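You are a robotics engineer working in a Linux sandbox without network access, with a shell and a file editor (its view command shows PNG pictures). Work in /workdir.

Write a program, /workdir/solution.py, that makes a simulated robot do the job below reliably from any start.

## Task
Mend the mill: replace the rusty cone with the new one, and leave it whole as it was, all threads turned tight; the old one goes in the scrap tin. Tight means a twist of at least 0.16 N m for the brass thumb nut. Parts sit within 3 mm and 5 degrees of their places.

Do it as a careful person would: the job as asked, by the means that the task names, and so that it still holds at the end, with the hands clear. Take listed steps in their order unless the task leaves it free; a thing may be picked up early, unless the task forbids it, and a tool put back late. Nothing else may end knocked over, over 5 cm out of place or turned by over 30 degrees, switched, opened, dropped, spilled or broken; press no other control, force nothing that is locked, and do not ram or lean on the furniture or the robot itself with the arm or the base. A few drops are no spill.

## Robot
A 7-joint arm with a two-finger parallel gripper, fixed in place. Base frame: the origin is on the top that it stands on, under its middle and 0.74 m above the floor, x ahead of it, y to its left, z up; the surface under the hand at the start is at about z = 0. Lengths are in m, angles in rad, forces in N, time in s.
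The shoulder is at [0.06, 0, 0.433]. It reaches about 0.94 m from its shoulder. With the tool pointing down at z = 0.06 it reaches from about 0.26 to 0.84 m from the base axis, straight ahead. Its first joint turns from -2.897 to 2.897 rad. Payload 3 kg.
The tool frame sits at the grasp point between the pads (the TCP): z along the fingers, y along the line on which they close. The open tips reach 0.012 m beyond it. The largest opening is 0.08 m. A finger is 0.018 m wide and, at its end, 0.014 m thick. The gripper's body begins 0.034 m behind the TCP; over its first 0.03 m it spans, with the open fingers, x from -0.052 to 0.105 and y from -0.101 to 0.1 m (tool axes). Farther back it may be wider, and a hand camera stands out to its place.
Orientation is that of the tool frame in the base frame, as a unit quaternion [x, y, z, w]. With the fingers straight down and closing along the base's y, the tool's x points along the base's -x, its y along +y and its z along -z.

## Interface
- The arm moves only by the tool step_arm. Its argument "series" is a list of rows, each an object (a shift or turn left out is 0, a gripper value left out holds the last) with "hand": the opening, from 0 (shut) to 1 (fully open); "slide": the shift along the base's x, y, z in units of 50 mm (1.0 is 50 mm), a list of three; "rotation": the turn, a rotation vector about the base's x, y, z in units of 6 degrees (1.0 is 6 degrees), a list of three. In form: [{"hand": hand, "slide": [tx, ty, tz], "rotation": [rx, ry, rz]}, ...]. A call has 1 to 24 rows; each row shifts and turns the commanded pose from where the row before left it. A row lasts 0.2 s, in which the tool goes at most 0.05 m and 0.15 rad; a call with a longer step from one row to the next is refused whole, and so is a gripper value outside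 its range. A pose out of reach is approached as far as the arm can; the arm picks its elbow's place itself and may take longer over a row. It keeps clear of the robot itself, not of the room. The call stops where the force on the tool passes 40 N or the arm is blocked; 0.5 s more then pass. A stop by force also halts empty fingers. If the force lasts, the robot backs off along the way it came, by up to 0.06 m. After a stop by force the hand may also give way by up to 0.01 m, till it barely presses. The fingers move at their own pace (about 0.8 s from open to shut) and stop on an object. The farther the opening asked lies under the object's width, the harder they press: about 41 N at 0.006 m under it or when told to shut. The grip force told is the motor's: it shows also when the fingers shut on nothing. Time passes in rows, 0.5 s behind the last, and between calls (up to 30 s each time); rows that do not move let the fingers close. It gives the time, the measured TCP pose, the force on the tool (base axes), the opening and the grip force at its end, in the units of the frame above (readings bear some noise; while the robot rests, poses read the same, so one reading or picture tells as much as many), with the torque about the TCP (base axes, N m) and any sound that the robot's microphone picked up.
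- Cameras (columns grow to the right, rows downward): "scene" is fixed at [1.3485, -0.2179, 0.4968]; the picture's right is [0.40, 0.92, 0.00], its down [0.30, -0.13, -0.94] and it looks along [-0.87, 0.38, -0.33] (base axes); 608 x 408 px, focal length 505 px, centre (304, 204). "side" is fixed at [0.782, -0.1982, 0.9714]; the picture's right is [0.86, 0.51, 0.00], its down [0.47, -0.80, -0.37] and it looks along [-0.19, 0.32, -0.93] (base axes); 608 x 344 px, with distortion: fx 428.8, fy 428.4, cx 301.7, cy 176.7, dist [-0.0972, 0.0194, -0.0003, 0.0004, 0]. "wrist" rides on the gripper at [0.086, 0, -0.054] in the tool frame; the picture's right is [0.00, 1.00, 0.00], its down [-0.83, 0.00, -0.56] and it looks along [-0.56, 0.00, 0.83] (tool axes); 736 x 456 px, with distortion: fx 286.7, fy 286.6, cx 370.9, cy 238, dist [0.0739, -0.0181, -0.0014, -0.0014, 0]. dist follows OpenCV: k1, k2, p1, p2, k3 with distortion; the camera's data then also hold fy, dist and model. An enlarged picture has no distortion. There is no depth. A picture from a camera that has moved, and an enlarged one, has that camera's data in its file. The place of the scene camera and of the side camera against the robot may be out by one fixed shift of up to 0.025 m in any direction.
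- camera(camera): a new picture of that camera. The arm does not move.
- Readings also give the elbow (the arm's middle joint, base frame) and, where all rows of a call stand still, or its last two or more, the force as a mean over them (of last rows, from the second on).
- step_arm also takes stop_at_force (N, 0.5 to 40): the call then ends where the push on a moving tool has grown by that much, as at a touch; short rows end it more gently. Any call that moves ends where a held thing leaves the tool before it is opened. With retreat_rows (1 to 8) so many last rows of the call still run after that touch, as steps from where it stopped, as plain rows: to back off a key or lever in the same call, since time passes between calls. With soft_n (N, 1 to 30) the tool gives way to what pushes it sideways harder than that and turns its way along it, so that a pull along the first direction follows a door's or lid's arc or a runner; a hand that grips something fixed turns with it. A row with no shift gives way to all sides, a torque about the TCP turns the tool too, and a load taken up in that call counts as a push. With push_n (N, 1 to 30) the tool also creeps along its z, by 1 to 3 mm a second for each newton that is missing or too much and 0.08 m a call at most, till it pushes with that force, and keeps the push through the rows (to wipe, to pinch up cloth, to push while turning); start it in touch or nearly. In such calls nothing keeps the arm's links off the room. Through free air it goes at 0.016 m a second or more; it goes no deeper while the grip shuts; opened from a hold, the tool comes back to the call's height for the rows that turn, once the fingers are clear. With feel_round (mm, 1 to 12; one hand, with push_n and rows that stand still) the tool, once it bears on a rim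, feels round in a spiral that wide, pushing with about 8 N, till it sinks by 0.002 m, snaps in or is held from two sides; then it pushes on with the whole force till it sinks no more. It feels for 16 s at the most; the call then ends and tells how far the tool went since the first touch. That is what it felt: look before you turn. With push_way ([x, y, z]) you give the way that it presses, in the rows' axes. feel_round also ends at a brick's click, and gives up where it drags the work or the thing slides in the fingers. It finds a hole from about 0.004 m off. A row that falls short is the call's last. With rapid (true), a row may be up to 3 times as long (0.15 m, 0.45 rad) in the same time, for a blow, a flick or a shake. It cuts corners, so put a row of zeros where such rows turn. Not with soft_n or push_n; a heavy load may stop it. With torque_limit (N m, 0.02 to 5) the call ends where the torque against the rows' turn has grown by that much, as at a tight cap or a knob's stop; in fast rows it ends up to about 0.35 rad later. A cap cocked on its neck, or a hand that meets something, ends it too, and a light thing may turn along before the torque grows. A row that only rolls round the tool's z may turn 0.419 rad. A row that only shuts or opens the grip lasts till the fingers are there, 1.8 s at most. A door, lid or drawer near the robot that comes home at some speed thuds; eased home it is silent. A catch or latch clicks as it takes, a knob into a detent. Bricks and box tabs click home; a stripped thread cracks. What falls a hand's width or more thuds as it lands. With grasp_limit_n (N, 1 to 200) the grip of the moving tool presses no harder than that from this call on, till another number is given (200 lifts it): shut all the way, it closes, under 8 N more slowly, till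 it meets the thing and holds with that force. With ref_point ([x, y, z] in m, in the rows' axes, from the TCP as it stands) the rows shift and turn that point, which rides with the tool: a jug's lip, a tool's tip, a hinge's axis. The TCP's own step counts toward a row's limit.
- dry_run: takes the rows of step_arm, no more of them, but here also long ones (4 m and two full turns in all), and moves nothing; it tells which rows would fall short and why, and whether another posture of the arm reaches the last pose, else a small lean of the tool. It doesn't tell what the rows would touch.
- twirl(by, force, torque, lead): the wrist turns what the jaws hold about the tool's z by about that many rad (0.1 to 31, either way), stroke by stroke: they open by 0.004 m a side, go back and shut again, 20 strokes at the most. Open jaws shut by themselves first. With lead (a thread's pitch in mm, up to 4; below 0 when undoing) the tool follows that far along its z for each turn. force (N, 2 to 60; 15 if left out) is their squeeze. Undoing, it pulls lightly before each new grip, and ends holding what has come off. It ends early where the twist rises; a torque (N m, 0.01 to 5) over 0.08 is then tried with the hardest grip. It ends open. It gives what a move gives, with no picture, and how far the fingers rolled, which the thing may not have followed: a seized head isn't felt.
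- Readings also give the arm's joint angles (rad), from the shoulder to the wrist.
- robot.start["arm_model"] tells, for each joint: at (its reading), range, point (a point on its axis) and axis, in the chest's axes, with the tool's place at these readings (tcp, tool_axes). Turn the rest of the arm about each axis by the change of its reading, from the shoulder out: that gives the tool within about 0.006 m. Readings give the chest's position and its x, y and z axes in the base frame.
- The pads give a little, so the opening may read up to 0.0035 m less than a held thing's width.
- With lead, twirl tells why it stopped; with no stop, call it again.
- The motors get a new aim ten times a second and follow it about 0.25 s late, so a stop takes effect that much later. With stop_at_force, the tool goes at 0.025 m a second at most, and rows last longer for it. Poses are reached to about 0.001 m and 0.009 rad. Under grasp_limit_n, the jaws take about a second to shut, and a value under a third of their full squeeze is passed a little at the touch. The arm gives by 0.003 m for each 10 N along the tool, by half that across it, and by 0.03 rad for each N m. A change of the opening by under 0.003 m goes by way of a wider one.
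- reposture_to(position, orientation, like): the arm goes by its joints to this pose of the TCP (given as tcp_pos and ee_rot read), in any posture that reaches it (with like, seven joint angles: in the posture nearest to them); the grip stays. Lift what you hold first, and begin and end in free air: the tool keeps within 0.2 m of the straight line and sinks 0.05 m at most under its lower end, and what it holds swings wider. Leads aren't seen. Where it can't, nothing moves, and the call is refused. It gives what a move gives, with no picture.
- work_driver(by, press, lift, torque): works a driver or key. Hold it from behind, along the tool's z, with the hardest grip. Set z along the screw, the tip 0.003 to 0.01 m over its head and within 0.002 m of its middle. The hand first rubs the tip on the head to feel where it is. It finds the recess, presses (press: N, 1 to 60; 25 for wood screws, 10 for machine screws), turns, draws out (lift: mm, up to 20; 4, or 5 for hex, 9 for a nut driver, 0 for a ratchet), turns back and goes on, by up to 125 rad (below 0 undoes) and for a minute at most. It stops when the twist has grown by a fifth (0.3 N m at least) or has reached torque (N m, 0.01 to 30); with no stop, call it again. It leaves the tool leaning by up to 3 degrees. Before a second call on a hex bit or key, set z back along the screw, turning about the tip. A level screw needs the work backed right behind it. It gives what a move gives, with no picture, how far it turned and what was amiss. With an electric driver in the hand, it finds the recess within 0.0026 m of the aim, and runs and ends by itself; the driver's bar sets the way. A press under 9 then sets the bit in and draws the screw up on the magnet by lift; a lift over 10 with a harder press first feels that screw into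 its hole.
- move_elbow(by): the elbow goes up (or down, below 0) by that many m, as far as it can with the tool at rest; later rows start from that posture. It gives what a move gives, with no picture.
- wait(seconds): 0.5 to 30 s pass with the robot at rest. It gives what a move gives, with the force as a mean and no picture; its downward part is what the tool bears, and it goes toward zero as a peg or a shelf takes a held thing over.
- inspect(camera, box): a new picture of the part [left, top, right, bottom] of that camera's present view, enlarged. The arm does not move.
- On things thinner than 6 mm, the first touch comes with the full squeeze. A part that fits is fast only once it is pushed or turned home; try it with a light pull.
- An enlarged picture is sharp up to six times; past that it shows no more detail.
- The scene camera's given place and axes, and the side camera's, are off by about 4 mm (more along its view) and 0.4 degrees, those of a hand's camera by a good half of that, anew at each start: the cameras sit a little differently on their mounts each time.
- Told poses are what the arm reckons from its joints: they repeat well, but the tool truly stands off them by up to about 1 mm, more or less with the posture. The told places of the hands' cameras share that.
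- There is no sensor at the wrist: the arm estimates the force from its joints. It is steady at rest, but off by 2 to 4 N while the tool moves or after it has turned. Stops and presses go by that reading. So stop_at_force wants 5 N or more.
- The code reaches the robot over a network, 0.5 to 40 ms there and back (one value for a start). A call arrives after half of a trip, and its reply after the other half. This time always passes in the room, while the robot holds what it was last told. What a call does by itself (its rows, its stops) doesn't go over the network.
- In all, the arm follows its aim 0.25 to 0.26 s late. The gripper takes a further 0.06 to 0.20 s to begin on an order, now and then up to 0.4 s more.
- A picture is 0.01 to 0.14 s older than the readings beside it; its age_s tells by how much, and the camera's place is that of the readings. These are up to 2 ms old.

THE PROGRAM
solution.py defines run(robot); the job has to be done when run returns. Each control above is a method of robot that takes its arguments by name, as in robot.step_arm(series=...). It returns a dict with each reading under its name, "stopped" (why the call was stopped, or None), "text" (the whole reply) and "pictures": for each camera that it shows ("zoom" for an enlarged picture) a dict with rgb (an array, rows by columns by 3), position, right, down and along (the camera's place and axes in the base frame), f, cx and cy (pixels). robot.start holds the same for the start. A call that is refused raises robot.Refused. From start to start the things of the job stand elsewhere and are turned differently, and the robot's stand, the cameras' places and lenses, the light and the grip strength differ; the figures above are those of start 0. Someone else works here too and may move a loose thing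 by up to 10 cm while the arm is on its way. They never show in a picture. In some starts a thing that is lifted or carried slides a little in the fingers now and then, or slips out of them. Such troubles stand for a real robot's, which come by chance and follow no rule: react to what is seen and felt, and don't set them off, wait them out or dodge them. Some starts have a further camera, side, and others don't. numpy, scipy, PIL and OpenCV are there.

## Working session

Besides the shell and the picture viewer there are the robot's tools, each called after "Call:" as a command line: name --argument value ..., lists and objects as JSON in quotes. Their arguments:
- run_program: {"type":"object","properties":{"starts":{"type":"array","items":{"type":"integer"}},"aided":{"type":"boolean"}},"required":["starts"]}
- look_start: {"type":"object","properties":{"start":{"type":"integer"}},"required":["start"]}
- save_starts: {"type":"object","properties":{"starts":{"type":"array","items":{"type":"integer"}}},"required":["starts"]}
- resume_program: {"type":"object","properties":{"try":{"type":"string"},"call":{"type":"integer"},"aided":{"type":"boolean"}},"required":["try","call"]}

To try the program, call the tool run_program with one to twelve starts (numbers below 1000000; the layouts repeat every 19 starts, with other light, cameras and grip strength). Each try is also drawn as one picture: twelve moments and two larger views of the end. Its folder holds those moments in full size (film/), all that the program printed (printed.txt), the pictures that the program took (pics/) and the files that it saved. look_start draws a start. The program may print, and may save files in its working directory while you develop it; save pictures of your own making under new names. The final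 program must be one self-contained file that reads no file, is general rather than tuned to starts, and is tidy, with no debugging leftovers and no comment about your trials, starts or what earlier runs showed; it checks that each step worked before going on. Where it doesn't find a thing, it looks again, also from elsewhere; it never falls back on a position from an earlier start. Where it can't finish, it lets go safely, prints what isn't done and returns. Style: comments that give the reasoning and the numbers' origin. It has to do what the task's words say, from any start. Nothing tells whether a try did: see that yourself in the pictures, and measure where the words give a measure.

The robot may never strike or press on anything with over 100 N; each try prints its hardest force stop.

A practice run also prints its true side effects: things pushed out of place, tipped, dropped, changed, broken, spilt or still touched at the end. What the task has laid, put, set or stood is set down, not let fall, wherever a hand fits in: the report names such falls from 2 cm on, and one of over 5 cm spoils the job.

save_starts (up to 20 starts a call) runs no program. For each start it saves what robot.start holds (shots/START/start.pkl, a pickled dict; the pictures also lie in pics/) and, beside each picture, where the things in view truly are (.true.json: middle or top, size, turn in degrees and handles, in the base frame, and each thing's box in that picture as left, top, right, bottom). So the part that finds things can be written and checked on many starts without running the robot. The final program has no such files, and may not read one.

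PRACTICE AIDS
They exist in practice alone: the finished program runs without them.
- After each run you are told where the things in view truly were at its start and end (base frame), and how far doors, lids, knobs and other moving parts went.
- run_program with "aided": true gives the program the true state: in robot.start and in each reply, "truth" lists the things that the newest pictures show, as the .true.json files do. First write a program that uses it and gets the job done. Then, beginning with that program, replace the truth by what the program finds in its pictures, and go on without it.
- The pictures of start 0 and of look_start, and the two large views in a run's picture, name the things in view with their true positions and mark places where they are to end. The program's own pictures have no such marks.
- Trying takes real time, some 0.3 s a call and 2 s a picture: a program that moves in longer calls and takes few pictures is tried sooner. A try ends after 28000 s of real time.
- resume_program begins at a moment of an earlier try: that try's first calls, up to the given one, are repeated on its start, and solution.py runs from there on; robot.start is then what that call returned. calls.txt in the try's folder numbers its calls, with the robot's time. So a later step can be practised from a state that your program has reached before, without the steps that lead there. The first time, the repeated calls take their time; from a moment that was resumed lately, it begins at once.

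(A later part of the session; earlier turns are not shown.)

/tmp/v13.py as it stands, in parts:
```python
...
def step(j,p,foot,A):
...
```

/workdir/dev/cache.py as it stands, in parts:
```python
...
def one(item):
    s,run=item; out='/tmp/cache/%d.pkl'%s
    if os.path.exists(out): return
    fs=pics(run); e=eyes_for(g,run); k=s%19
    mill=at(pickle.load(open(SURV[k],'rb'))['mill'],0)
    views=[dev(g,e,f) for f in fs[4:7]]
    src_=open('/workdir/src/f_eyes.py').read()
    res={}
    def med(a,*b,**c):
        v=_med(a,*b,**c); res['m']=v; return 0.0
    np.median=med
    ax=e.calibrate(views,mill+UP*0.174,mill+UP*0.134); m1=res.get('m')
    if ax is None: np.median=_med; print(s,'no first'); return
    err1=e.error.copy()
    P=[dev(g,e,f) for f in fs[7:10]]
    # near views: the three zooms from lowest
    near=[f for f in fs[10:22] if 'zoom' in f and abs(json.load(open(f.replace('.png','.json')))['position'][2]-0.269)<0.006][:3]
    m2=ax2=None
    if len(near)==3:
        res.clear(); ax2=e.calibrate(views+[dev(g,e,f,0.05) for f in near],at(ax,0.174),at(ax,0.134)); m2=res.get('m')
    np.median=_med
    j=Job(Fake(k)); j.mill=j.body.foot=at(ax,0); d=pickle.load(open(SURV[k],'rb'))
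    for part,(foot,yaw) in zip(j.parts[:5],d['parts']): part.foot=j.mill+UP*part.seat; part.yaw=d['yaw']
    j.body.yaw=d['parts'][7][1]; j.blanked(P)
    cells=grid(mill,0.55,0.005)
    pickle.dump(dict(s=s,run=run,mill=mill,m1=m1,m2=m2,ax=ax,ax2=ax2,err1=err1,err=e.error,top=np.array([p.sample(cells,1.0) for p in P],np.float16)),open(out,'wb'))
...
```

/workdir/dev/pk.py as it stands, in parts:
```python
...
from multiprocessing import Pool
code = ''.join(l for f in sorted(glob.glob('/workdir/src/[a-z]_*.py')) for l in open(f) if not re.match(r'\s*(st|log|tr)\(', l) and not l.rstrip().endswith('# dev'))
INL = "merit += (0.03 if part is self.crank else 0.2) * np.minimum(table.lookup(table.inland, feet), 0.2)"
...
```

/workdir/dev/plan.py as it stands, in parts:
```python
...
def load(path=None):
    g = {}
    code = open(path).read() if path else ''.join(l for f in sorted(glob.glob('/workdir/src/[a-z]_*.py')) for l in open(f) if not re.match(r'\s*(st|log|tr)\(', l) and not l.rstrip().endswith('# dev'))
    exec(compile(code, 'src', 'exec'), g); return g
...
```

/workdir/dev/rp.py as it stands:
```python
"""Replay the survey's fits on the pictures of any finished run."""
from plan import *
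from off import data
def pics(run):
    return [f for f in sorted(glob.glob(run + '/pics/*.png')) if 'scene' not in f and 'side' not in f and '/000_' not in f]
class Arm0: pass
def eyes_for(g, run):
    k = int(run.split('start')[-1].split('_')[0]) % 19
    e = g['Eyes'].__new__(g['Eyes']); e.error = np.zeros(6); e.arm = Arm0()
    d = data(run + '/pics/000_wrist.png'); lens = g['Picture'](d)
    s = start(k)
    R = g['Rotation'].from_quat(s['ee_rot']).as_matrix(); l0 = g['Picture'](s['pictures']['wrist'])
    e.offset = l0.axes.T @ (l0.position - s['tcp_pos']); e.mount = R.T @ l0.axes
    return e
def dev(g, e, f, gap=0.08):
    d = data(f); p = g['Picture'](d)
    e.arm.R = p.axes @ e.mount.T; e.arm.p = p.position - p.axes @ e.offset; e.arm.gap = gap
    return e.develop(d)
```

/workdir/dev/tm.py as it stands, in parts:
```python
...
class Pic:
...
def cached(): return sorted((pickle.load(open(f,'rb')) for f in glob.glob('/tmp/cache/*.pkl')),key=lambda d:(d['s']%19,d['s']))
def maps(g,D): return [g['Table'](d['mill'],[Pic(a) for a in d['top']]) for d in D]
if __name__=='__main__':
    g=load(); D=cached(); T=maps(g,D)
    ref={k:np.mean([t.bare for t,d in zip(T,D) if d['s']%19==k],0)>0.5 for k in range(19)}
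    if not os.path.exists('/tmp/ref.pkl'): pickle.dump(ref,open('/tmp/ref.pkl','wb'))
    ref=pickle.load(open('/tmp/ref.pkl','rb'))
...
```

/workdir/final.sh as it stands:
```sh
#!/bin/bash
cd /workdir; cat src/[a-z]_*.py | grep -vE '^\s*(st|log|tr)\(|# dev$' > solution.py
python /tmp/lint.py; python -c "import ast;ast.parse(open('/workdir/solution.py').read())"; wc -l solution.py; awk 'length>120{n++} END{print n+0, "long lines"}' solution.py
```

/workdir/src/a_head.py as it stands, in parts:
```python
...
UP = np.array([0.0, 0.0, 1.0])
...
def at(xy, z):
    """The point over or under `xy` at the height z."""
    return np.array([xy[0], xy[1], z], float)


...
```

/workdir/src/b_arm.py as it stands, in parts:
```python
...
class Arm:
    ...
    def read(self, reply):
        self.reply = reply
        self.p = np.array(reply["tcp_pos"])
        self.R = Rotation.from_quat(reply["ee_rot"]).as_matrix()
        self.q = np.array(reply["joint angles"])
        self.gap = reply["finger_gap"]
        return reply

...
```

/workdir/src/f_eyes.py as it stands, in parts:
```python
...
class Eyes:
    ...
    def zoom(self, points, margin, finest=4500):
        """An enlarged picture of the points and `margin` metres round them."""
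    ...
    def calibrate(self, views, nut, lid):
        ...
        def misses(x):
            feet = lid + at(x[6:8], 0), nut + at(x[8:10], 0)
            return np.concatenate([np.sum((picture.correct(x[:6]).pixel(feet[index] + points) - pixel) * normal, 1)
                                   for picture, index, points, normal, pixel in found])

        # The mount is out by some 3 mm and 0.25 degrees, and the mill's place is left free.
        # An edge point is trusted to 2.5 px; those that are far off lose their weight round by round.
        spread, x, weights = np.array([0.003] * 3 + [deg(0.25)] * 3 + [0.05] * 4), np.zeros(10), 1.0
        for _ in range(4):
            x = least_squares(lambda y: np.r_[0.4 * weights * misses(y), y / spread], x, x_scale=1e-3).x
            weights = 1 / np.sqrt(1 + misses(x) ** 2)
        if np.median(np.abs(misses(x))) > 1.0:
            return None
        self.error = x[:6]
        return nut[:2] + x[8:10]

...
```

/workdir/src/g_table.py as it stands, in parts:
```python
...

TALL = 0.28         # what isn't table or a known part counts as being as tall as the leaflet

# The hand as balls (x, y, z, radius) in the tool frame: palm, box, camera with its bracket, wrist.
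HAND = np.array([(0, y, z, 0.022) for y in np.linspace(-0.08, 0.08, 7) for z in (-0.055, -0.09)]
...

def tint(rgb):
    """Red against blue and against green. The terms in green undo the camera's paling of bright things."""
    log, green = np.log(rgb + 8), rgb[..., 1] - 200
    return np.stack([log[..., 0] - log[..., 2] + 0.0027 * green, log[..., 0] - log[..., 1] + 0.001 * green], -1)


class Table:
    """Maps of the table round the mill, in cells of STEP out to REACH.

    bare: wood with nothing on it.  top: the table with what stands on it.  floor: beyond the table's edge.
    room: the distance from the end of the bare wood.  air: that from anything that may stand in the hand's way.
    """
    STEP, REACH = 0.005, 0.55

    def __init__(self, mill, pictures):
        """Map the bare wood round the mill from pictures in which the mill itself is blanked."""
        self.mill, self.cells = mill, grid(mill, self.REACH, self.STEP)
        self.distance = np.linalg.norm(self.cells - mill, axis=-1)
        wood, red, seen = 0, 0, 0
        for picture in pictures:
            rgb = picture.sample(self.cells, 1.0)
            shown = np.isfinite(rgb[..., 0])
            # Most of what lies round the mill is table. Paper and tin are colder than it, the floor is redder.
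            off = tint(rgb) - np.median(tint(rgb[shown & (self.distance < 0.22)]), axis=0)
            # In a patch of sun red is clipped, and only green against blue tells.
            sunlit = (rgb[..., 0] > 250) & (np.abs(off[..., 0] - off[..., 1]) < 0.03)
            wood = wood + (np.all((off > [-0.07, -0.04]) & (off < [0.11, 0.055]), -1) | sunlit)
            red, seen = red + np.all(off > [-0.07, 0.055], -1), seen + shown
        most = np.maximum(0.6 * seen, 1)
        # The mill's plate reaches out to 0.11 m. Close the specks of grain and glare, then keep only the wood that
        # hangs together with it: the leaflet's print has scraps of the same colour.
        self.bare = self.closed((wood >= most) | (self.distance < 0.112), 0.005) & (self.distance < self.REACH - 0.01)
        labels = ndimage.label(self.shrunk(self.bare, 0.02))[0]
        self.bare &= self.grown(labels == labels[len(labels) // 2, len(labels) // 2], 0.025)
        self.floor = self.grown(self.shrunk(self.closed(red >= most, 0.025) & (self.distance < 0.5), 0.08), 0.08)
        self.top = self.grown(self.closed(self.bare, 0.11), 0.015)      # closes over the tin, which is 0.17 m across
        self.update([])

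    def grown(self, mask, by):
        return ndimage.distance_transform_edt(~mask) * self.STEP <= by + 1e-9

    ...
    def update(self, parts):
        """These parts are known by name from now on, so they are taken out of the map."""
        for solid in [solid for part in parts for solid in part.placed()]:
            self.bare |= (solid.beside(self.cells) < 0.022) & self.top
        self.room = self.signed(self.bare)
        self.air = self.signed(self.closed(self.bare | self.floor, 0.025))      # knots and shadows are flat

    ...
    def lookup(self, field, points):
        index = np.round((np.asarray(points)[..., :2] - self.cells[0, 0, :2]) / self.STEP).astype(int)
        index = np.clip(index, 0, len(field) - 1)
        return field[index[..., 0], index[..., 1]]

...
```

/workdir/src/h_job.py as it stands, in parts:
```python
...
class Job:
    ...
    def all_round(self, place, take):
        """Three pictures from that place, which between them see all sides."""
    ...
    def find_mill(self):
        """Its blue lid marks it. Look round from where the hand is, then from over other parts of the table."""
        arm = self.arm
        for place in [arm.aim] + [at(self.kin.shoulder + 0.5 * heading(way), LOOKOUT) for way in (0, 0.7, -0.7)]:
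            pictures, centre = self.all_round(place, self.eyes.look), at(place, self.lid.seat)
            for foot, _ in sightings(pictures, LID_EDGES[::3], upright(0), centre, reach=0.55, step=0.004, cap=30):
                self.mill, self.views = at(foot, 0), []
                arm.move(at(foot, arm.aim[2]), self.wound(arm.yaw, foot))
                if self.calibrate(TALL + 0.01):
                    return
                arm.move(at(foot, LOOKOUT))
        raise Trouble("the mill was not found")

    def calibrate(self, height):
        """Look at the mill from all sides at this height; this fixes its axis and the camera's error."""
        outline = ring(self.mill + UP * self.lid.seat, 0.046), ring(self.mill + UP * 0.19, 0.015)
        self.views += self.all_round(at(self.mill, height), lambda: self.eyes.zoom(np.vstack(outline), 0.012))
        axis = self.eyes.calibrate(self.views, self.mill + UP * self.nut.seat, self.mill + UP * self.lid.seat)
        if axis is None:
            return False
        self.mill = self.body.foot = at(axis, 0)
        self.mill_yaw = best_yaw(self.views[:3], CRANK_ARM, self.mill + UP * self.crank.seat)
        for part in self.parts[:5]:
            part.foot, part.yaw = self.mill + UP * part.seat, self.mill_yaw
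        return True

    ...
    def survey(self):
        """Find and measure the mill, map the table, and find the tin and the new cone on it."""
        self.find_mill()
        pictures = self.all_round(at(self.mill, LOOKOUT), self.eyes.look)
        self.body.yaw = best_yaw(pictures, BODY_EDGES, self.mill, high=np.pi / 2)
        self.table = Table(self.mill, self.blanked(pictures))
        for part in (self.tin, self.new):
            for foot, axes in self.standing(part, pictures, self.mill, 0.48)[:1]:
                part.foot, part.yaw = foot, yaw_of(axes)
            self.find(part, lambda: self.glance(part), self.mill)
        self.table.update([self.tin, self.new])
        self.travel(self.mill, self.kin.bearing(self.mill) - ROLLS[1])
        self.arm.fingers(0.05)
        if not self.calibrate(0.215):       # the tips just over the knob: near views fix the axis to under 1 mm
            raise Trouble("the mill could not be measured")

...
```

View /workdir/m.png

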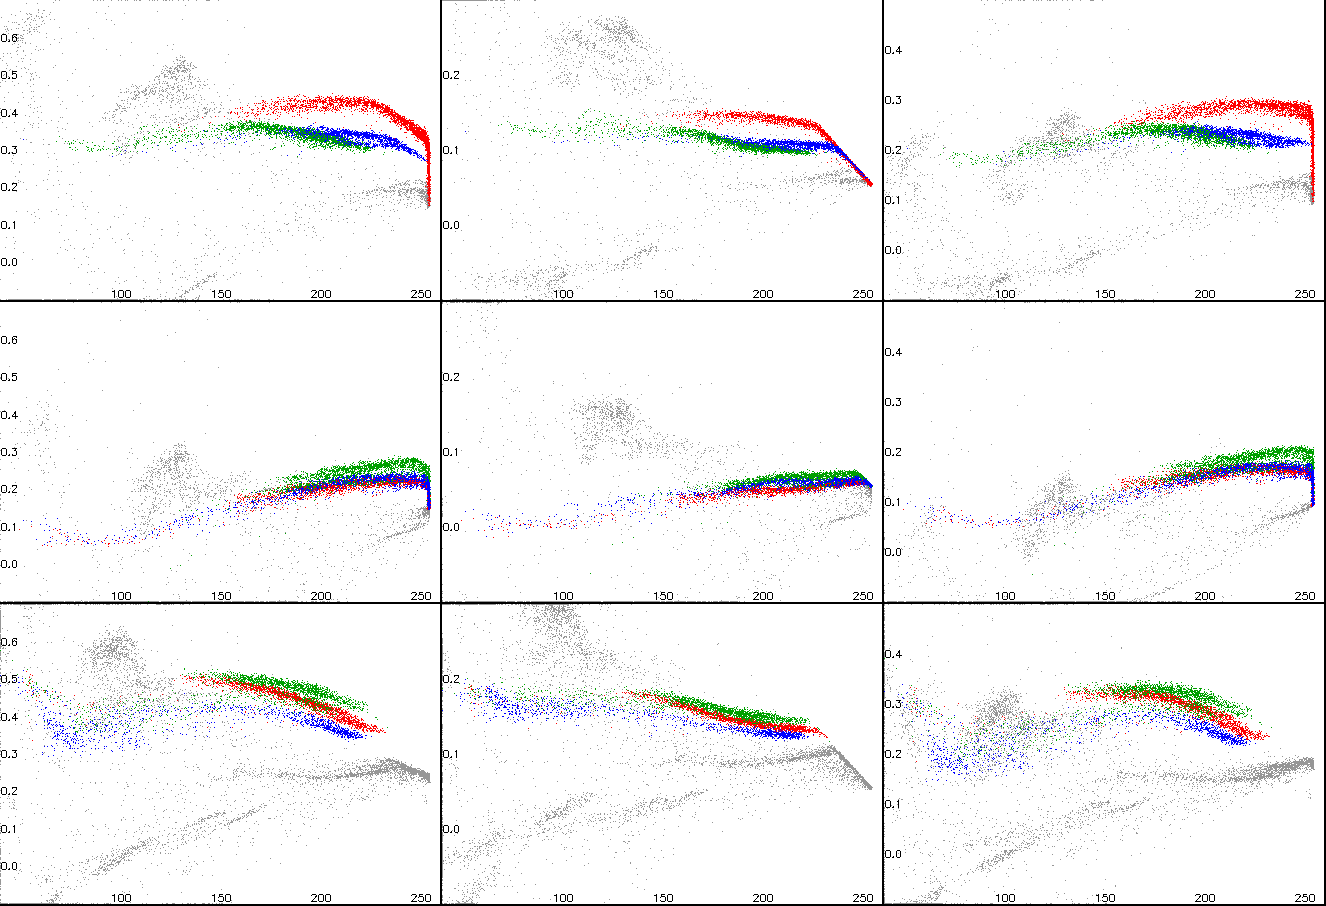

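```bash
cd /workdir/dev && cat > tm2.py <<'E'
from tm import *
code = ''.join(l for f in sorted(glob.glob('/workdir/src/[a-z]_*.py')) for l in open(f) if not re.match(r'\s*(st|log|tr)\(', l) and not l.rstrip().endswith('# dev'))
REF="            off = tint(rgb) - np.median(tint(rgb[shown & (self.distance < 0.22)]), axis=0)\n"
SEEN="red, seen = red + np.all(off > [-0.07, 0.055], -1), seen + shown"
def ref_(f): return (REF,"""            near = rgb[shown & (self.distance < 0.22)]
            near = near[(near[:, 0] < 250) & (near[:, 1] > %g * np.median(near[:, 1]))]
            off = tint(rgb) - np.median(tint(near), axis=0)
"""%f)
def ab(G): return (SEEN,"red, seen = red + np.all(off > [-0.07, 0.055], -1), seen + (shown & ~(rgb[..., 1] > %d))"%G)
V={'now':[], 'ref0':[ref_(0)], 'ref.7':[ref_(0.7)], 'ref.8':[ref_(0.8)], 'ref.7ab':[ref_(0.7),ab(250)]}
ref=pickle.load(open('/tmp/ref.pkl','rb'))
def expo(d,mode,rng):
    top=d['top'].astype(np.float32)
    if mode==0: return top
    out=[]
    cast=np.exp(rng.normal(0,0.03,3))
    for a in top:
        gain=rng.uniform(1.0,1.25) if mode==1 else rng.uniform(0.6,1.0)
        if np.nanmean(a[...,0]>250)>0.1: gain=1; 
        out.append(np.where(a>253,a,np.minimum(a*gain*cast,255)))
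    return out
def var(name):
    c=code
    for a,b in V[name]:
        assert a in c; c=c.replace(a,b)
    g={}; exec(compile(c,'src','exec'),g); txt=[]
    for mode in (0,1,2):
        rng=np.random.default_rng(mode); R=[]
        for d in cached():
            t=g['Table'](d['mill'],[Pic(a) for a in expo(d,mode,rng)]); r=ref[d['s']%19]; near=t.distance<0.4
            parts=pickle.load(open(SURV[d['s']%19],'rb'))['parts']
            ok=all(t.lookup(t.top,parts[i][0]) for i in (5,6))
            R.append((round(float((r&~t.bare&near).sum()/(r&near).sum()),2),round(float((t.bare&~t.grown(r,0.015)&near).sum()/(r&near).sum()),3),d['s'],ok))
        txt.append('%-8s mode %d lost %2d miss %.3f %s extra %.4f %s'%(name,mode,sum(not r[3] for r in R),np.mean([r[0] for r in R]),[(r[0],r[2]) for r in sorted(R,key=lambda r:-r[0])[:4]],np.mean([r[1] for r in R]),[(r[1],r[2]) for r in sorted(R,key=lambda r:-r[1])[:3]]))
    return '\n'.join(txt)
if __name__=='__main__':
    import warnings; warnings.simplefilter('ignore')
    with Pool(2) as P: print('\n'.join(P.map(var,sys.argv[1:] or list(V),chunksize=1)))
E
time OMP_NUM_THREADS=1 python tm2.py
```

```text
now      mode 0 lost  1 miss 0.015 [(0.31, 7012), (0.07, 67), (0.07, 4212), (0.06, 5308)] extra 0.0025 [(0.02, 4209), (0.019, 216), (0.019, 48)]
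now      mode 1 lost 13 miss 0.094 [(0.45, 4212), (0.44, 5317), (0.42, 5314), (0.41, 26)] extra 0.0028 [(0.055, 67), (0.042, 1001), (0.024, 3101)]
now      mode 2 lost  1 miss 0.029 [(0.64, 24), (0.25, 7012), (0.22, 67), (0.17, 4212)] extra 0.0039 [(0.049, 4205), (0.047, 101), (0.033, 4204)]
ref0     mode 0 lost  0 miss 0.014 [(0.17, 7012), (0.08, 67), (0.07, 4212), (0.06, 5308)] extra 0.0025 [(0.02, 4209), (0.019, 216), (0.019, 48)]
ref0     mode 1 lost 10 miss 0.114 [(0.74, 4212), (0.72, 201), (0.55, 24), (0.54, 5314)] extra 0.0024 [(0.045, 67), (0.023, 4209), (0.019, 216)]
ref0     mode 2 lost  0 miss 0.026 [(0.27, 24), (0.25, 7012), (0.24, 67), (0.17, 4212)] extra 0.0040 [(0.049, 4205), (0.047, 101), (0.033, 4204)]
ref.7    mode 0 lost  0 miss 0.016 [(0.19, 7012), (0.11, 67), (0.11, 1001), (0.07, 24)] extra 0.0024 [(0.02, 4209), (0.019, 216), (0.016, 1001)]
ref.7    mode 1 lost  6 miss 0.109 [(0.62, 4212), (0.6, 201), (0.57, 5314), (0.43, 19)] extra 0.0019 [(0.026, 67), (0.022, 4209), (0.019, 216)]
ref.7    mode 2 lost  0 miss 0.027 [(0.28, 24), (0.25, 7012), (0.21, 67), (0.18, 4212)] extra 0.0039 [(0.049, 4205), (0.047, 101), (0.033, 4204)]
ref.8    mode 0 lost  0 miss 0.017 [(0.2, 7012), (0.12, 67), (0.11, 1001), (0.09, 24)] extra 0.0024 [(0.02, 4209), (0.019, 216), (0.016, 1001)]
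ref.8    mode 1 lost  5 miss 0.112 [(0.58, 4212), (0.54, 201), (0.42, 5314), (0.41, 7006)] extra 0.0018 [(0.022, 4209), (0.019, 216), (0.018, 202)]
ref.8    mode 2 lost  0 miss 0.027 [(0.27, 24), (0.25, 7012), (0.22, 67), (0.18, 4212)] extra 0.0039 [(0.05, 4205), (0.048, 101), (0.033, 4204)]
ref.7ab  mode 0 lost  0 miss 0.015 [(0.11, 1001), (0.08, 67), (0.07, 24), (0.07, 5308)] extra 0.0039 [(0.024, 7010), (0.02, 4209), (0.019, 64)]
ref.7ab  mode 1 lost  2 miss 0.055 [(0.59, 4212), (0.43, 5314), (0.3, 26), (0.26, 5317)] extra 0.0063 [(0.172, 67), (0.049, 202), (0.048, 7010)]
ref.7ab  mode 2 lost  0 miss 0.024 [(0.28, 24), (0.18, 4212), (0.1, 89), (0.09, 100)] extra 0.0044 [(0.049, 4205), (0.047, 101), (0.033, 4204)]
real	0m43.550s
user	1m10.051s
sys	0m2.205s
```

```bash
cd /workdir/dev && python - <<'E'
s=open('tm2.py').read()
s=s.replace("ref=pickle.load(open('/tmp/ref.pkl','rb'))\n",'''BODY=code[code.index("            shown = np.isfinite(rgb[..., 0])\\n"):code.index("        most = np.maximum(0.6 * seen, 1)")]
def new(lo=0.045,f=0.7,G=250,vote=True): return (BODY,"""            shown, unclipped = np.isfinite(rgb[..., 0]), rgb[..., :2] < [250, %d]
            near = shown & (self.distance < 0.22)
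            near &= rgb[..., 1] > %g * np.median(rgb[near, 1])
            t = tint(rgb); t = np.stack([t[..., 1], t[..., 0] - t[..., 1]], -1)
            reddish, yellowish = (t[..., i] - np.median(t[near & unclipped[..., i], i]) for i in (0, 1))
            reddish = np.where(unclipped[..., 0], reddish, np.maximum(reddish, 0))
            warm = reddish + yellowish
            is_wood = (warm > np.where(unclipped[..., 0], -0.07, -%g)) & (warm < 0.11) & (reddish > -0.04) & (reddish < 0.055)
            wood = wood + (is_wood & (unclipped[..., 1] | %s))
            red, seen = red + ((warm > -0.07) & (reddish > 0.055)), seen + (unclipped[..., 1] | is_wood & %s)
""" % (G,f,lo,vote,vote))
V.update({'n45':[new()],'n35':[new(0.035)],'n55':[new(0.055)],'n45nv':[new(vote=False)],'n45G253':[new(G=253)],'n45f0':[new(f=0)]})
ref=pickle.load(open('/tmp/ref.pkl','rb'))
''',1)
open('tm2.py','w').write(s)
E
time OMP_NUM_THREADS=1 python tm2.py n45 n35 n55 n45nv n45G253 n45f0
```

```text
n45      mode 0 lost  0 miss 0.014 [(0.16, 67), (0.11, 1001), (0.07, 5308), (0.07, 4212)] extra 0.0033 [(0.022, 7010), (0.02, 4209), (0.019, 216)]
n45      mode 1 lost  0 miss 0.044 [(0.27, 26), (0.25, 5317), (0.24, 201), (0.2, 62)] extra 0.0045 [(0.028, 4209), (0.026, 67), (0.019, 216)]
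n45      mode 2 lost  0 miss 0.035 [(0.42, 24), (0.21, 201), (0.2, 62), (0.2, 4212)] extra 0.0043 [(0.049, 4205), (0.047, 101), (0.033, 4204)]
n35      mode 0 lost  0 miss 0.014 [(0.18, 67), (0.11, 1001), (0.07, 5308), (0.07, 4212)] extra 0.0033 [(0.022, 7010), (0.02, 4209), (0.019, 216)]
n35      mode 1 lost  0 miss 0.047 [(0.29, 26), (0.27, 5317), (0.24, 62), (0.24, 201)] extra 0.0043 [(0.028, 4209), (0.026, 67), (0.019, 216)]
n35      mode 2 lost  0 miss 0.036 [(0.42, 24), (0.21, 201), (0.2, 62), (0.2, 4212)] extra 0.0043 [(0.049, 4205), (0.047, 101), (0.033, 4204)]
n55      mode 0 lost  0 miss 0.014 [(0.13, 67), (0.11, 1001), (0.07, 5308), (0.07, 4212)] extra 0.0035 [(0.022, 7010), (0.02, 4209), (0.019, 216)]
n55      mode 1 lost  0 miss 0.041 [(0.23, 26), (0.23, 5317), (0.22, 201), (0.2, 62)] extra 0.0048 [(0.028, 4209), (0.026, 67), (0.02, 216)]
n55      mode 2 lost  0 miss 0.035 [(0.42, 24), (0.21, 201), (0.2, 62), (0.2, 4212)] extra 0.0043 [(0.049, 4205), (0.047, 101), (0.033, 4204)]
n45nv    mode 0 lost  0 miss 0.016 [(0.34, 67), (0.11, 1001), (0.07, 5308), (0.07, 4212)] extra 0.0033 [(0.02, 4209), (0.019, 216), (0.019, 202)]
n45nv    mode 1 lost  1 miss 0.069 [(0.44, 62), (0.42, 26), (0.4, 67), (0.39, 3101)] extra 0.0038 [(0.028, 4209), (0.015, 48), (0.015, 201)]
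n45nv    mode 2 lost  1 miss 0.039 [(0.57, 67), (0.42, 24), (0.21, 201), (0.2, 62)] extra 0.0043 [(0.049, 4205), (0.047, 101), (0.033, 4204)]
n45G253  mode 0 lost  0 miss 0.014 [(0.16, 67), (0.11, 1001), (0.07, 5308), (0.07, 4212)] extra 0.0029 [(0.022, 7010), (0.02, 4209), (0.019, 216)]
n45G253  mode 1 lost  0 miss 0.043 [(0.26, 26), (0.25, 5317), (0.24, 201), (0.21, 62)] extra 0.0043 [(0.028, 4209), (0.025, 67), (0.019, 216)]
n45G253  mode 2 lost  0 miss 0.035 [(0.42, 24), (0.21, 201), (0.2, 62), (0.2, 4212)] extra 0.0043 [(0.049, 4205), (0.047, 101), (0.033, 4204)]
n45f0    mode 0 lost  0 miss 0.013 [(0.14, 67), (0.06, 5308), (0.06, 4207), (0.06, 4212)] extra 0.0036 [(0.022, 7010), (0.02, 4209), (0.02, 202)]
n45f0    mode 1 lost  0 miss 0.038 [(0.25, 26), (0.24, 5317), (0.19, 106), (0.19, 201)] extra 0.0048 [(0.029, 67), (0.028, 4209), (0.019, 216)]
n45f0    mode 2 lost  0 miss 0.034 [(0.41, 24), (0.25, 67), (0.21, 201), (0.19, 62)] extra 0.0044 [(0.049, 4205), (0.047, 101), (0.033, 4204)]
real	0m40.237s
user	1m17.056s
sys	0m2.432s
```

```bash
cd /workdir && python - <<'E'
def edit(p,*pairs):
    s=open(p).read()
    for a,b in pairs:
        assert s.count(a)==1,(s.count(a),a); s=s.replace(a,b)
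    open(p,'w').write(s)
s=open('src/g_table.py').read()
old_tint=s[s.index('def tint(rgb):'):s.index('class Table:')]
old_body=s[s.index("            shown = np.isfinite(rgb[..., 0])\n"):s.index("        most = np.maximum")]
edit('src/g_table.py',(old_tint,'''def tint(rgb, near):
    """Red against green and green against blue, less what is usual for the cells `near` that aren't clipped.

    The terms in green undo the camera's paling of bright things.
    """
    log, green = np.log(rgb + 8), rgb[..., 1] - 200
    steps = [log[..., i] - log[..., i + 1] + paling * green for i, paling in enumerate((0.001, 0.0017))]
    return [step - np.median(step[near & (rgb[..., i] < CLIPPED)]) for i, step in enumerate(steps)]


'''),(old_body,'''            # Most of what lies round the mill is table. Paper and tin are colder than it, the floor is redder.
            redder, yellower = tint(rgb, self.distance < 0.22)
            # In bright light red is clipped and may be more than it reads; once green is too, any cell may be wood.
            glaring = rgb[..., 0] >= CLIPPED
            redder[glaring] = np.maximum(redder[glaring], 0)
            warmer = redder + yellower
            alike = (warmer > np.where(glaring, -0.05, -0.07)) & (warmer < 0.11) & (redder > -0.04) & (redder < 0.055)
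            wood, red = wood + alike, red + ((warmer > -0.07) & (redder > 0.055))
            seen = seen + (alike | (rgb[..., 1] < CLIPPED))
'''),("TALL = 0.28         # what isn't table or a known part counts as being as tall as the leaflet\n",
"TALL = 0.28         # what isn't table or a known part counts as being as tall as the leaflet\nCLIPPED = 250       # from this grey level on, a colour may have been cut off at the picture's 255\n"))
edit('src/f_eyes.py',("        if np.median(np.abs(misses(x))) > 1.0:\n","        if np.median(np.abs(misses(x))) > 2.0:      # px; the tool's 1 mm off its told pose leaves up to half of that\n"))
edit('src/h_job.py',("""        self.views += self.all_round(at(self.mill, height), lambda: self.eyes.zoom(np.vstack(outline), 0.012))
        axis = self.eyes.calibrate(self.views, self.mill + UP * self.nut.seat, self.mill + UP * self.lid.seat)
        if axis is None:
            return False
        self.mill = self.body.foot = at(axis, 0)
""","""        views = self.views + self.all_round(at(self.mill, height), lambda: self.eyes.zoom(np.vstack(outline), 0.012))
        axis = self.eyes.calibrate(views, self.mill + UP * self.nut.seat, self.mill + UP * self.lid.seat)
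        if axis is None:
            return False
        self.views = views
        self.mill = self.body.foot = at(axis, 0)
"""),("""                self.mill, self.views = at(foot, 0), []
""","""                self.mill = at(foot, 0)
"""),("""        if not self.calibrate(0.215):       # the tips just over the knob: near views fix the axis to under 1 mm
""","""        # Near views, with the tips just over the knob, fix the axis to under 1 mm.
        if not any(self.calibrate(height) for height in (0.215, 0.225, 0.235)):
"""))
E
./final.sh; cd dev; python - <<'E'
s=open('tm2.py').read()
i=s.index('REF='); j=s.index("ref=pickle.load(open('/tmp/ref.pkl','rb'))\ndef expo")
open('tm3.py','w').write(s[:i]+"V={'now':[]}\n"+s[j:])
E
python tm3.py; cat base.py; cat ../mk.sh; cat e31.py
```

```text
unused top ['run']
unused methods []
unread attrs set()
unused local posed {'eye'}
UNDEFINED top angle
UNDEFINED top x
UNDEFINED top y
UNDEFINED top z
1837 solution.py
0 long lines
now      mode 0 lost  0 miss 0.012 [(0.12, 67), (0.06, 5308), (0.06, 4207), (0.06, 4212)] extra 0.0037 [(0.022, 7010), (0.02, 4209), (0.02, 202)]
now      mode 1 lost  0 miss 0.037 [(0.24, 5317), (0.23, 26), (0.18, 106), (0.18, 201)] extra 0.0050 [(0.029, 67), (0.028, 4209), (0.019, 216)]
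now      mode 2 lost  0 miss 0.034 [(0.41, 24), (0.25, 67), (0.21, 201), (0.19, 62)] extra 0.0044 [(0.049, 4205), (0.047, 101), (0.033, 4204)]
import numpy as np, cv2, pickle, time
from scipy.spatial.transform import Rotation as Rot
np.set_printoptions(precision=4,suppress=True,linewidth=160)
def down(yaw):
    # tool x (camera side) points along -[cos yaw, sin yaw]
    return Rot.from_euler('z',yaw)*Rot.from_quat([0,1,0,0])
class Arm:
    verbose=False
    def __init__(s,robot):
        s.cams={}; s.r=robot; s.last=robot.start; s.upd(robot.start); s.sync()
    def sync(s): s.cp=s.p.copy(); s.cR=s.R
    def upd(s,r):
        if 'tcp_pos' in r:
            s.last=r; s.p=np.array(r['tcp_pos']); s.R=Rot.from_quat(r['ee_rot'])
        return r
    def rows(s,p,R,v=0.04,w=0.14,hand=None):
        d=np.array(p)-s.cp; rv=(R*s.cR.inv()).as_rotvec()
        n=max(1,int(np.ceil(max(np.linalg.norm(d)/v,np.linalg.norm(rv)/w))))
        row={'slide':list(d/n/0.05),'rotation':list(rv/n/np.radians(6))}
        if hand is not None: row['hand']=hand
        return [row]*n
    def go(s,p,R=None,v=0.04,w=0.14,hand=None,**kw):
        R=s.cR if R is None else R
        rows=s.rows(p,R,v,w,hand)
        for i in range(0,len(rows),24):
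            r=s.upd(s.r.step_arm(series=rows[i:i+24],**kw))
            if r['stopped']: print('STOP',r['stopped'][:75]); break
        if r['stopped']: s.sync()
        else: s.cp=np.array(p,float); s.cR=R
        if s.verbose or r['stopped'] or kw: print('go',np.array(p),'err',np.round((s.p-p)*1e3,1),np.degrees((s.R*R.inv()).as_rotvec()).round(1),'F',r['ft_force'],'T',r['wrist_torque'],'gap',r['finger_gap'],'q7',r['joint angles'][6])
        return r
    def grip(s,gap,**kw):
        r=s.upd(s.r.step_arm(series=[{'hand':gap/0.08}],**kw))
        print('grip',gap,'->',r['finger_gap'],r['gripper_force'],s.p,'F',r['ft_force'],'T',r['wrist_torque'],r['stopped'])
        return r
    def roll(s,ang,dz=0,step=0.4,**kw):
        n=int(np.ceil(abs(ang)/step))
        r=s.upd(s.r.step_arm(series=[{'slide':[0,0,dz/n/0.05],'rotation':[0,0,ang/n/np.radians(6)]}]*n,**kw))
        if r['stopped']: print('STOP',r['stopped'][:75]); s.sync()
        else: s.cp=s.cp+[0,0,dz]; s.cR=Rot.from_euler('z',ang)*s.cR
        print('roll %.2f'%ang,s.p,'F',r['ft_force'],'T',r['wrist_torque'],'gap',r['finger_gap'],'q7',r['joint angles'][6],r['clock'])
        return r
    def tr(s,*names):
        for t in s.last.get('truth',[]):
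            if any(n in t['name'] for n in names): print('   TRUE',t['name'],t.get('centre'),t['size'],t['yaw'],t.get('tilt'),t.get('foot_top_z'))
    def campose(s):
        M=s.R.as_matrix()
        C=s.p+M@np.array([0.086,0,-0.054])
        return C,M@np.array([0,1,0]),M@np.array([-0.8277,0,-0.5611]),M@np.array([-0.5611,0,0.8277])
    def zoom(s,P,half,cam='wrist'):
        if cam not in s.cams: s.cams[cam]=s.r.start['pictures'].get(cam) or s.r.camera(camera=cam)['pictures'][cam]
        c=s.cams[cam]
        if cam=='wrist': C,a,b,z=s.campose()
        else: C,a,b,z=c['position'],c['right'],c['down'],c['along']
        d=np.array(P)-C; Z=d@z
        x,y=d@a/Z,d@b/Z
        if 'dist' in c:
            r2=x*x+y*y; k=1+c['dist'][0]*r2+c['dist'][1]*r2*r2; x*=k;y*=k
        u,v=c['f']*x+c['cx'],c['f']*y+c['cy']; h=half*c['f']/Z
        H,W=c['rgb'].shape[:2]
        box=[int(max(0,u-h)),int(max(0,v-h)),int(min(W,u+h)),int(min(H,v+h))]
        if box[0]>=box[2]-4 or box[1]>=box[3]-4: return None
        r=s.r.inspect(camera=cam,box=box)
        return r['pictures']['zoom']
def truth(r,name):
    for t in r['truth']['things'] if isinstance(r['truth'],dict) else r['truth']:
        if t['name']==name: return t
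#!/bin/bash
cd /workdir; cat src/[a-z]_*.py dev/dbg.py dev/rec.py "$@" dev/tail.py > solution.py; python -m pyflakes solution.py 2>/dev/null | head; python -c "import ast;ast.parse(open('/workdir/solution.py').read())"

import zlib, base64
def _run0(robot):
    d = pickle.loads(zlib.decompress(base64.b85decode('c%1FsPl#P-8OQN+l9{H#BG^S86inTeLF>?f3#o<MW^|z!LK#BsqPE;Soq8gZ%=FG3bf870WYTFbLdhFi=%RGdWvK*8P)e#Gfw<63i&PlVjatE#Z8xQ8?)=eda_&9nyzl$G&!7AIE()FGzVGvS&&gsYx##|L>f*xB@@&}CZgwzr=JfKi8{Bbr{mkmd++&L?y`{M`>&yMqonEiA;Rd%o)>~R!IlI>HtuOZ71vi-9`JHZX<m}_SzvY5!XXo5}-gW2Qf}3sU?Zf9>F+G@myuY!!G<?aSC%)mfp56V`!-M=jck<-P@BZg{JO62Ceb?QZpE>jF%qy1`uC@MsdG6ig&;PNN?d7ij^5F1B=SQwMG`MALv9sLiU0=2M?5Ec)Zohfe`CI2+I({s_@Q;?;y#Bie)2p3cf6aa0%@$L|k>S|I(St*Ou4IhcpZWFgUj6pf)^LpC*ru!h%Afr3t^S3X-+H|AgHPW1@%wlE#^aTTzIy(S_kMrb<CSa03;%km^=6G%c8iZLf6#rWHTU{Mzq<S4pFVY=ikaez^SA!*E5lPCx76z&-~H#$Z@t$#edo;lsbBoHWT{`i_|3muTFmd?U+OcvU!M8ew@!Wh<@Z~AUtStaFZFsWy^^hN+1=`%dyd`r+6xbydizToPrtOZ`rzAZ#dCMw_J@00-+Scm3qSutr}g#hI}bne#>1_D{_W+jT)p(@&N&RG`=@_U^xf{B!>c*<(AE8Wso&`?FS(sRL)}hqsbuTz_V(t^ecC;K@cw_Q?EXJ-?Mj9aLI@#*5JCtcgb+dqA%qY@2qA<JLI@!wx_lV-5LD&4U0$9W*5#IUxn*5$SvN5_bGqEJZh~;ebh%~SjW|=f$--IE-HbD&E5X^(mEp|jN^w?n<v1g{5jY#VQ8*L2$;4UEjm8<!ao|!N+ZY>_F5yj)T9@>eAB&4UL+U@!<8e`ENN~%K+mTY2;Fho2k_<<CQ`Fs)WCq%sqS3CgXP~|-n(iBM2GVo$-8s$-q~{j0b@&LR=N7he@CcOW7PfEj45a54zH`V3l*blnZ{Haxk1gWvK0^?m8n=#USxQ{}F^HBGp`%%q*j9TCZd`L2nNA9><{%Vn3bBzaN^h&2BllWagl%W`sD~v7myP&wYM4w2ZvUQ(OcR1TFwFi$5onQd;nVDm6ui*ha_J_oKU1`Y<k{i{oOK-coL=F|Y1P%oDbzK<>C-jAsna#WY13J@HNA4We9dsmu3lrDCS7x!A{}r_aUM1`JU^Rp9rxJv!lhHI^Tlb<dD}GbLU7`BK{)BUFr08*AWpW<GA`66L`U|oxDz|d8Zku#oLpTDoCsa%7p>?@ienS1i-i-Zi-wb^i-(h^i)fRli;9z`i;I(`i)@pni;k0|i;t6|Be2QQk>I50XmB!gL^c^Z%Q!Nd1Rf=hT}O&z*3sHb<1E{lb=0`%x&+S*Xrzk?<bMZs2{1h^-Sg5IYzZF*mz<XLL3gQbX`kYkmX`Vng_dmrI>ILfu<KOVJas;=;=uV_0}mRH&EvrXifn1VO<=<%(DB*mb(}V89j}d8$Bm=ZanmwF9XD(z%Qh+<w`xDjHVPa!=|Glk(RJLM8?tPRs^g}VWZA~>bf~0Rwh4S5ThuJuVm!J|a+YmDI_}YHWSEvwKRTE@%QnhKkqgMOjs3aP)ETB_^>y5H`em4w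)zNWJ7?5RKR>9*QE;zfgY&4F0t~eQ{4Kqy3ZqRWL6FtMUY+uJc1yy!s2qA=+a(&kwOh2)_veI+KRB@!8opZ&}^KQY-w)6IOdwbIrPi~#Kc7=OTgb+dqA%qY@2qA<JLI@#*5JCtcgb+dqA%qY@2qA<JLI@#*5JCtcgb+dqA%qY@2qA<JLI@#*5Ss9;esqc9&k8d9Ay1Y+p3CwFtBtUk;ElHF*NwBO*Nw;N)>YVa>nd@Ib=5Y-x;i+ux>`7`x_UUJx|%qZy1F)%y81YUx&}CXx+XYvx<)wYB-IS3OxF;nOV<>qO4k?%os^p66zM#0(8<ULr$*<6)1vdkK_?(joDQ8Y4m$R{anNxG+yv^lC$AAM9dIH8PAkr~&aw^P*6GFJhbd}twts?YTW1<)`)@^pbmE;JxS>zUmGsk<UrKpJ&<W<5*2Ta<#}jnWi7W~ZI+mb=PG+WY&_O3O(>Q!<t{4ZMUR*Gbd;E$_<HB^@!&e8LR$GRD@t_!I{QV==|ANx?TS1M#N7?vu4;t{e2ldRdEwlZ2reT(CJ6X03GfdmdFl{fZE`$(52qAQHuJ5`RKfJR0KZC>ll~q?v6-V0HIaeG#?-tx_J8y5dw>Mq!<kpF6S9qsI2qA<JLI@#*5JCtcgb+dqA%qY@2q7dayKk<@Ouu);@>^p}zwu{c-mzs(XZqcClZCUSyBTLlH)%LKx-y&@T`A6rZUS*ebR%#!bfa)4bR%&Vbfa+wbYpP(b>ndAbz^bbbrX!!t*fw+>5`mUC5~i@L^lNoF4-+#jf*@(f?K|HuLL^!+hW{qq`Cw*M&))y10*@W+8f5*I>q@l+A-eNNzSj~mXY>OaeN+o#@IZ;>G|#&x;y>hg=`zNJNem#?i;W@_1VR;dF)TRcw}6|0VvmwZ)-FF<=P~;`V$Z?O@^yE0^Q1#wwg0A<9uzkhM-!P+*UmW(Xwf96?2d*n$9+M5Q;UE+D1-7uw-&t*)Xx!W3~N%q<AX{vqj9VET{iYpEWa(vJBJe;kak?ZqjkwBl-uN)-2m5{mR+K>DAT2snylOY1ILzRaX<IQwN+@U2U93UIUyyT@#!-T_c<}9dKHCO>wGpz-iSr$0^cz;PmKxaB6sdI3+qyoDQ8YPKC}Jr$GmtR$Ty2zAgkOUKfOut_#Bn*9GEa>q2p&b-_5vx^SFeT?Cw5T@0L9T@;*DT^yWHT_l`LT`ZhPT{N6TT|AsXT|}Hb9dKH8QE}3AadE<Qz-iS1r&SjnCrK9{Cr3wMlfa{4N#N1Scy;tPK3xhM6E6{sMVHQ&UYF9AT$dJ?R+re8RF~YAP{&|Pr(?k-((%~R=(ubtbbPi1I!+w5j@3r2W44j%xM>-sj$1a&vW*JI&DzVdjYP*yI*?^sbR9S6hAi8n>bNN-S+<FKcqKuWZBcaGgfUsR1?#xSugEYhBYx64dzNkN53;AtvW@+7F{m?4%bMx9XKkKkTWuZpn0{Hd)zfj$=$~m^wT^qhkSyD(bllSg2AtX~+kjIWa9T5s8>0(Z)%9I>eSPk~L0l@a')))
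    j = Job(robot); a = j.arm; j.mill, j.mill_yaw, j.eyes.error, j.tight = d['mill'], d['yaw'], d['error'], d['tight']
    t = j.table = Table.__new__(Table); t.mill, t.cells = j.mill, grid(j.mill, t.REACH, t.STEP); t.distance = np.linalg.norm(t.cells - j.mill, axis=-1)
    t.__dict__.update(d['table']); t.inland = -t.signed(t.floor); t.update([])
    for p, (f, y) in zip(j.parts, d['parts']): p.foot, p.yaw = f, y
    v = np.array
    for p, f, y in ((j.nut, (0.379, 0.293, 0), 26), (j.crank, v((0.447, 0.421, 0)) - 0.035 * heading(deg(44)), 44), (j.lid, (0.319, 0.652, 0), 44), (j.hopper, (0.273, 0.217, 0), 45), (j.rusty, (0.397, 0.55, 0.004), 0)):
        p.foot, p.yaw = v(f, float), deg(y)
    j.new.foot = None
    j.find(j.new, lambda: j.pick(j.new, 0.0), v([0.319, 0.415, 0.1]))
    print('mounted', j.carry(j.new, j.mount)); j.stand_clear()
```

```bash
cd /workdir && cat dev/dbg.py dev/tail.py; sed -n 60,200p dev/rec.py; grep -rn "force" runs/0[456]*/log.txt 2>/dev/null | grep -v "grew\|grown" | grep -iE "40" | cut -c1-220 | head -20
```

```text
import pickle, time, traceback
np.set_printoptions(precision=4, suppress=True, linewidth=170)
_log = open('log.txt', 'w')
def log(*a):
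    print(*a, file=_log, flush=True)
TRUTH = {}
def note(reply):
    for t in reply.get('truth', []): TRUTH[t['name']] = t
def tr(arm, *names):
    for t in arm.reply.get('truth', []):
        if any(n in t['name'] for n in names): log('   TRUE', t['name'], t.get('centre'), t['yaw'], t.get('tilt'), t.get('foot_top_z'))
def tru(arm, name):
    return TRUTH.get(name)
def st(arm, tag=''):
    r = arm.reply
    log('%-10s' % tag, arm.p, 'yaw %.1f' % np.degrees(arm.yaw), 'F', r['ft_force'], 'gap', r['finger_gap'], 'q', np.round(arm.q, 1), 't', r['clock'], (r['stopped'] or '')[:60])
_old_read = Arm.read
_seen = {}
def _read(self, reply):
    _old_read(self, reply); note(reply)
    if reply.get('stopped') and 'changed by' not in reply['stopped'] and 'torque' not in reply['stopped'] and 'it sank' not in reply['stopped']:
        log('   STOP', reply['stopped'][:150], '| tcp', self.p, 't', reply['clock'], 'gap', self.gap, 'in', ' '.join(f.name for f in traceback.extract_stack()[-8:-1]))
    h = str(getattr(self.holding, 'name', self.holding))
    for t in reply.get('truth', []):
        if 'centre' not in t and 'top' not in t: continue
        c = np.array(t.get('centre', t.get('top'))); n = t['name']; yaw = t['yaw']; tilt = t.get('tilt', 0)
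        held = bool(self.holding) and n.endswith(h)
        if held:
            c = self.R.T @ (c - self.p); yaw = np.degrees(wrap(deg(yaw) - np.arctan2(-self.R[0, 1], self.R[1, 1])))
        old = _seen.get(n)
        if old is None or old[0] != held:
            _seen[n] = (held, c, yaw, tilt)
            if old is not None: log('   #', n, 'HELD' if held else 'free', np.round(c, 4), 'yaw %.0f tilt %s' % (yaw, tilt), 't', reply['clock'])
        elif np.linalg.norm(c - old[1]) > 0.0022 or (abs(wrap(deg(yaw - old[2]))) > deg(4) and 'nut' not in n) or abs(tilt - old[3]) > 3:
            log('   #', n, 'SLID' if held else 'MOVED', np.round(c, 4), 'by', np.round(c - old[1], 4), 'yaw %.0f tilt %s' % (yaw, tilt), 't', reply['clock'], 'tcp', self.p, 'gap', self.gap)
            _seen[n] = (held, c, yaw, tilt)
    return reply
Arm.read = _read


_run = run
def run(robot):
    t0 = time.time()
    try:
        _run(robot)
    except Exception:
        log(traceback.format_exc()); print('CRASH', traceback.format_exc().strip().split('\n')[-1])
    log('real', time.time() - t0)
def locate(pictures, shape, centre, reach, sink):
    t0 = time.time(); r = _locate(pictures, shape, centre, reach, sink)
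    name = [k for k, v in globals().items() if v is shape][0]
    LOC.append(dict(shape=name, centre=centre, reach=reach, out=r, truth=dict(TRUTH), pics=[dict(png=cv2.imencode('.png', np.nan_to_num(p.rgb).astype(np.uint8))[1], mask=np.packbits(np.isnan(p.rgb[..., 0])), **{k: getattr(p, k) for k in ('position', 'axes', 'focal', 'centre', 'dist', 'size')}) for p in pictures]))
    pickle.dump(LOC, open('loc.pkl', 'wb')); log('   locate', name, reach, [round(x[0], 2) for x in r[:3]], 'in %.1f s' % (time.time() - t0)); return r
runs/042_start22/log.txt:9:top        [0.3045 0.4022 0.2021] yaw 134.0 F [-1.0, -0.5, 1.4] gap 0.0221 q [ 0.8  0.2  0.2  2.5 -0.1  0.4 -1.2] t 62.5 stopped in row 20: the force on the tool changed by as much 
runs/042_start26/log.txt:9:top        [0.2331 0.4025 0.2021] yaw 134.8 F [-0.4, -0.6, 0.3] gap 0.0219 q [ 1.2  0.1 -0.   2.6  0.   0.4 -1.2] t 62.9 stopped in row 19: the force on the tool changed by as much 
runs/042_start27/log.txt:9:top        [ 0.4025 -0.2333  0.2025] yaw 45.3 F [0.1, -1.1, 1.6] gap 0.0219 q [-0.5  0.1 -0.1  2.7  0.   0.4 -1.4] t 64.5 stopped in row 21: the force on the tool changed by as much 
runs/042_start33/log.txt:9:top        [0.3039 0.403  0.2023] yaw 134.8 F [0.1, 1.5, 1.9] gap 0.0221 q [ 1.   0.2  0.1  2.5 -0.   0.4 -1.3] t 60.6 stopped in row 20: the force on the tool changed by as much 
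runs/043_start58/log.txt:77:lower      [0.502  0.0779 0.1405] yaw 0.1 F [-0.4, 0.1, 0.5] gap 0.0039 q [0.1 0.7 0.  1.9 0.1 1.3 0.1] t 377.2 stopped in row 6: the force on the tool changed by as much a
runs/043_start58/log.txt:140:top        [0.5007 0.1198 0.2029] yaw 90.3 F [0.4, -0.2, 1.8] gap 0.0215 q [-0.1  0.2  0.4  2.5 -0.2  0.4 -1.2] t 650.0 stopped in row 19: the force on the tool changed by as much 
runs/043_start59/log.txt:74:lower      [0.5017 0.0772 0.1405] yaw 0.1 F [-0.7, 0.9, 0.6] gap 0.0035 q [ 0.5  0.7 -0.3  1.9  0.3  1.4 -0.1] t 368.7 stopped in row 6: the force on the tool changed by as much a
runs/043_start59/log.txt:84:lower      [0.5006 0.1199 0.1574] yaw 0.0 F [0.4, -0.9, -0.1] gap 0.0293 q [ 0.6  0.3 -0.3  2.5  0.3  0.3  0. ] t 403.2 stopped in row 6: the force on the tool changed by as much a
runs/043_start60/log.txt:9:top        [0.3036 0.4043 0.2023] yaw 135.0 F [-1.1, 0.5, 1.4] gap 0.0221 q [ 0.7  0.2  0.3  2.5 -0.1  0.4 -1.2] t 60.2 stopped in row 19: the force on the tool changed by as much 
runs/043_start60/log.txt:182:lower      [0.3043 0.4032 0.1585] yaw 195.3 F [-0.5, 0.1, -1.5] gap 0.0181 q [ 0.9  0.3  0.1  2.5 -0.1  0.3 -2.3] t 641.2 stopped in row 6: the force on the tool changed by as much a
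runs/043_start60/log.txt:192:lower      [0.3351 0.3749 0.1406] yaw 45.2 F [-1.0, -0.8, -0.6] gap 0.0039 q [0.8 0.7 0.1 1.9 0.  1.4 0.1] t 688.8 stopped in row 7: the force on the tool changed by as much a
runs/043_start60/log.txt:202:lower      [0.3038 0.4035 0.1575] yaw 45.0 F [0.3, -0.4, 0.0] gap 0.0293 q [ 0.9  0.3  0.1  2.5 -0.1  0.3  0.3] t 720.2 stopped in row 5: the force on the tool changed by as much a
runs/043_start60/log.txt:205:top        [0.3045 0.4036 0.1694] yaw 135.0 F [-0.6, 0.5, 1.5] gap 0.0222 q [ 0.6  0.3  0.4  2.5 -0.3  0.4 -1.1] t 732.2 stopped in row 20: the force on the tool changed by as much 
runs/043_start60/log.txt:216:lower      [0.3043 0.4033 0.1717] yaw 225.0 F [-0.4, 0.4, 1.3] gap 0.029 q [ 1.   0.3  0.   2.5 -0.1  0.4 -2.9] t 769.9 stopped in row 6: the force on the tool changed by as much a
runs/043_start60/log.txt:245:lower      [0.3035 0.4038 0.1575] yaw 45.3 F [-0.1, -0.8, -1.0] gap 0.0293 q [ 1.4  0.4 -0.3  2.5  0.3  0.3  0. ] t 857.4 stopped in row 7: the force on the tool changed by as much a
runs/043_start60/log.txt:248:top        [0.3035 0.404  0.1694] yaw 134.7 F [0.1, -0.9, -0.2] gap 0.0222 q [ 1.1  0.3 -0.1  2.5  0.1  0.4 -1.4] t 869.2 stopped in row 20: the force on the tool changed by as much 
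runs/043_start60/log.txt:269:lower      [0.3039 0.4034 0.1711] yaw 45.2 F [0.6, -0.5, -0.3] gap 0.029 q [ 0.9  0.3  0.1  2.5 -0.1  0.4  0.3] t 957.6 stopped in row 8: the force on the tool changed by as much a
runs/043_start60/log.txt:274:top        [0.3032 0.4032 0.1856] yaw 134.9 F [-0.1, 0.2, 1.0] gap 0.0221 q [ 0.6  0.3  0.4  2.5 -0.3  0.4 -1.1] t 970.9 stopped in row 21: the force on the tool changed by as much 
runs/043_start60/log.txt:283:lower      [0.304  0.4033 0.1953] yaw 45.3 F [0.4, 1.0, 1.1] gap 0.0286 q [ 0.6  0.3  0.4  2.5 -0.2  0.4  0.4] t 1001.6 stopped in row 7: the force on the tool changed by as much a
runs/043_start60/log.txt:288:top        [0.304  0.404  0.2024] yaw 135.5 F [-0.3, 0.8, 3.7] gap 0.0219 q [ 0.5  0.3  0.5  2.5 -0.3  0.5 -1.1] t 1126.8 stopped in row 18: the force on the tool changed by as much 
```

```bash
cd /workdir && ./mk.sh && grep -c . solution.py
```

```text
1688
```

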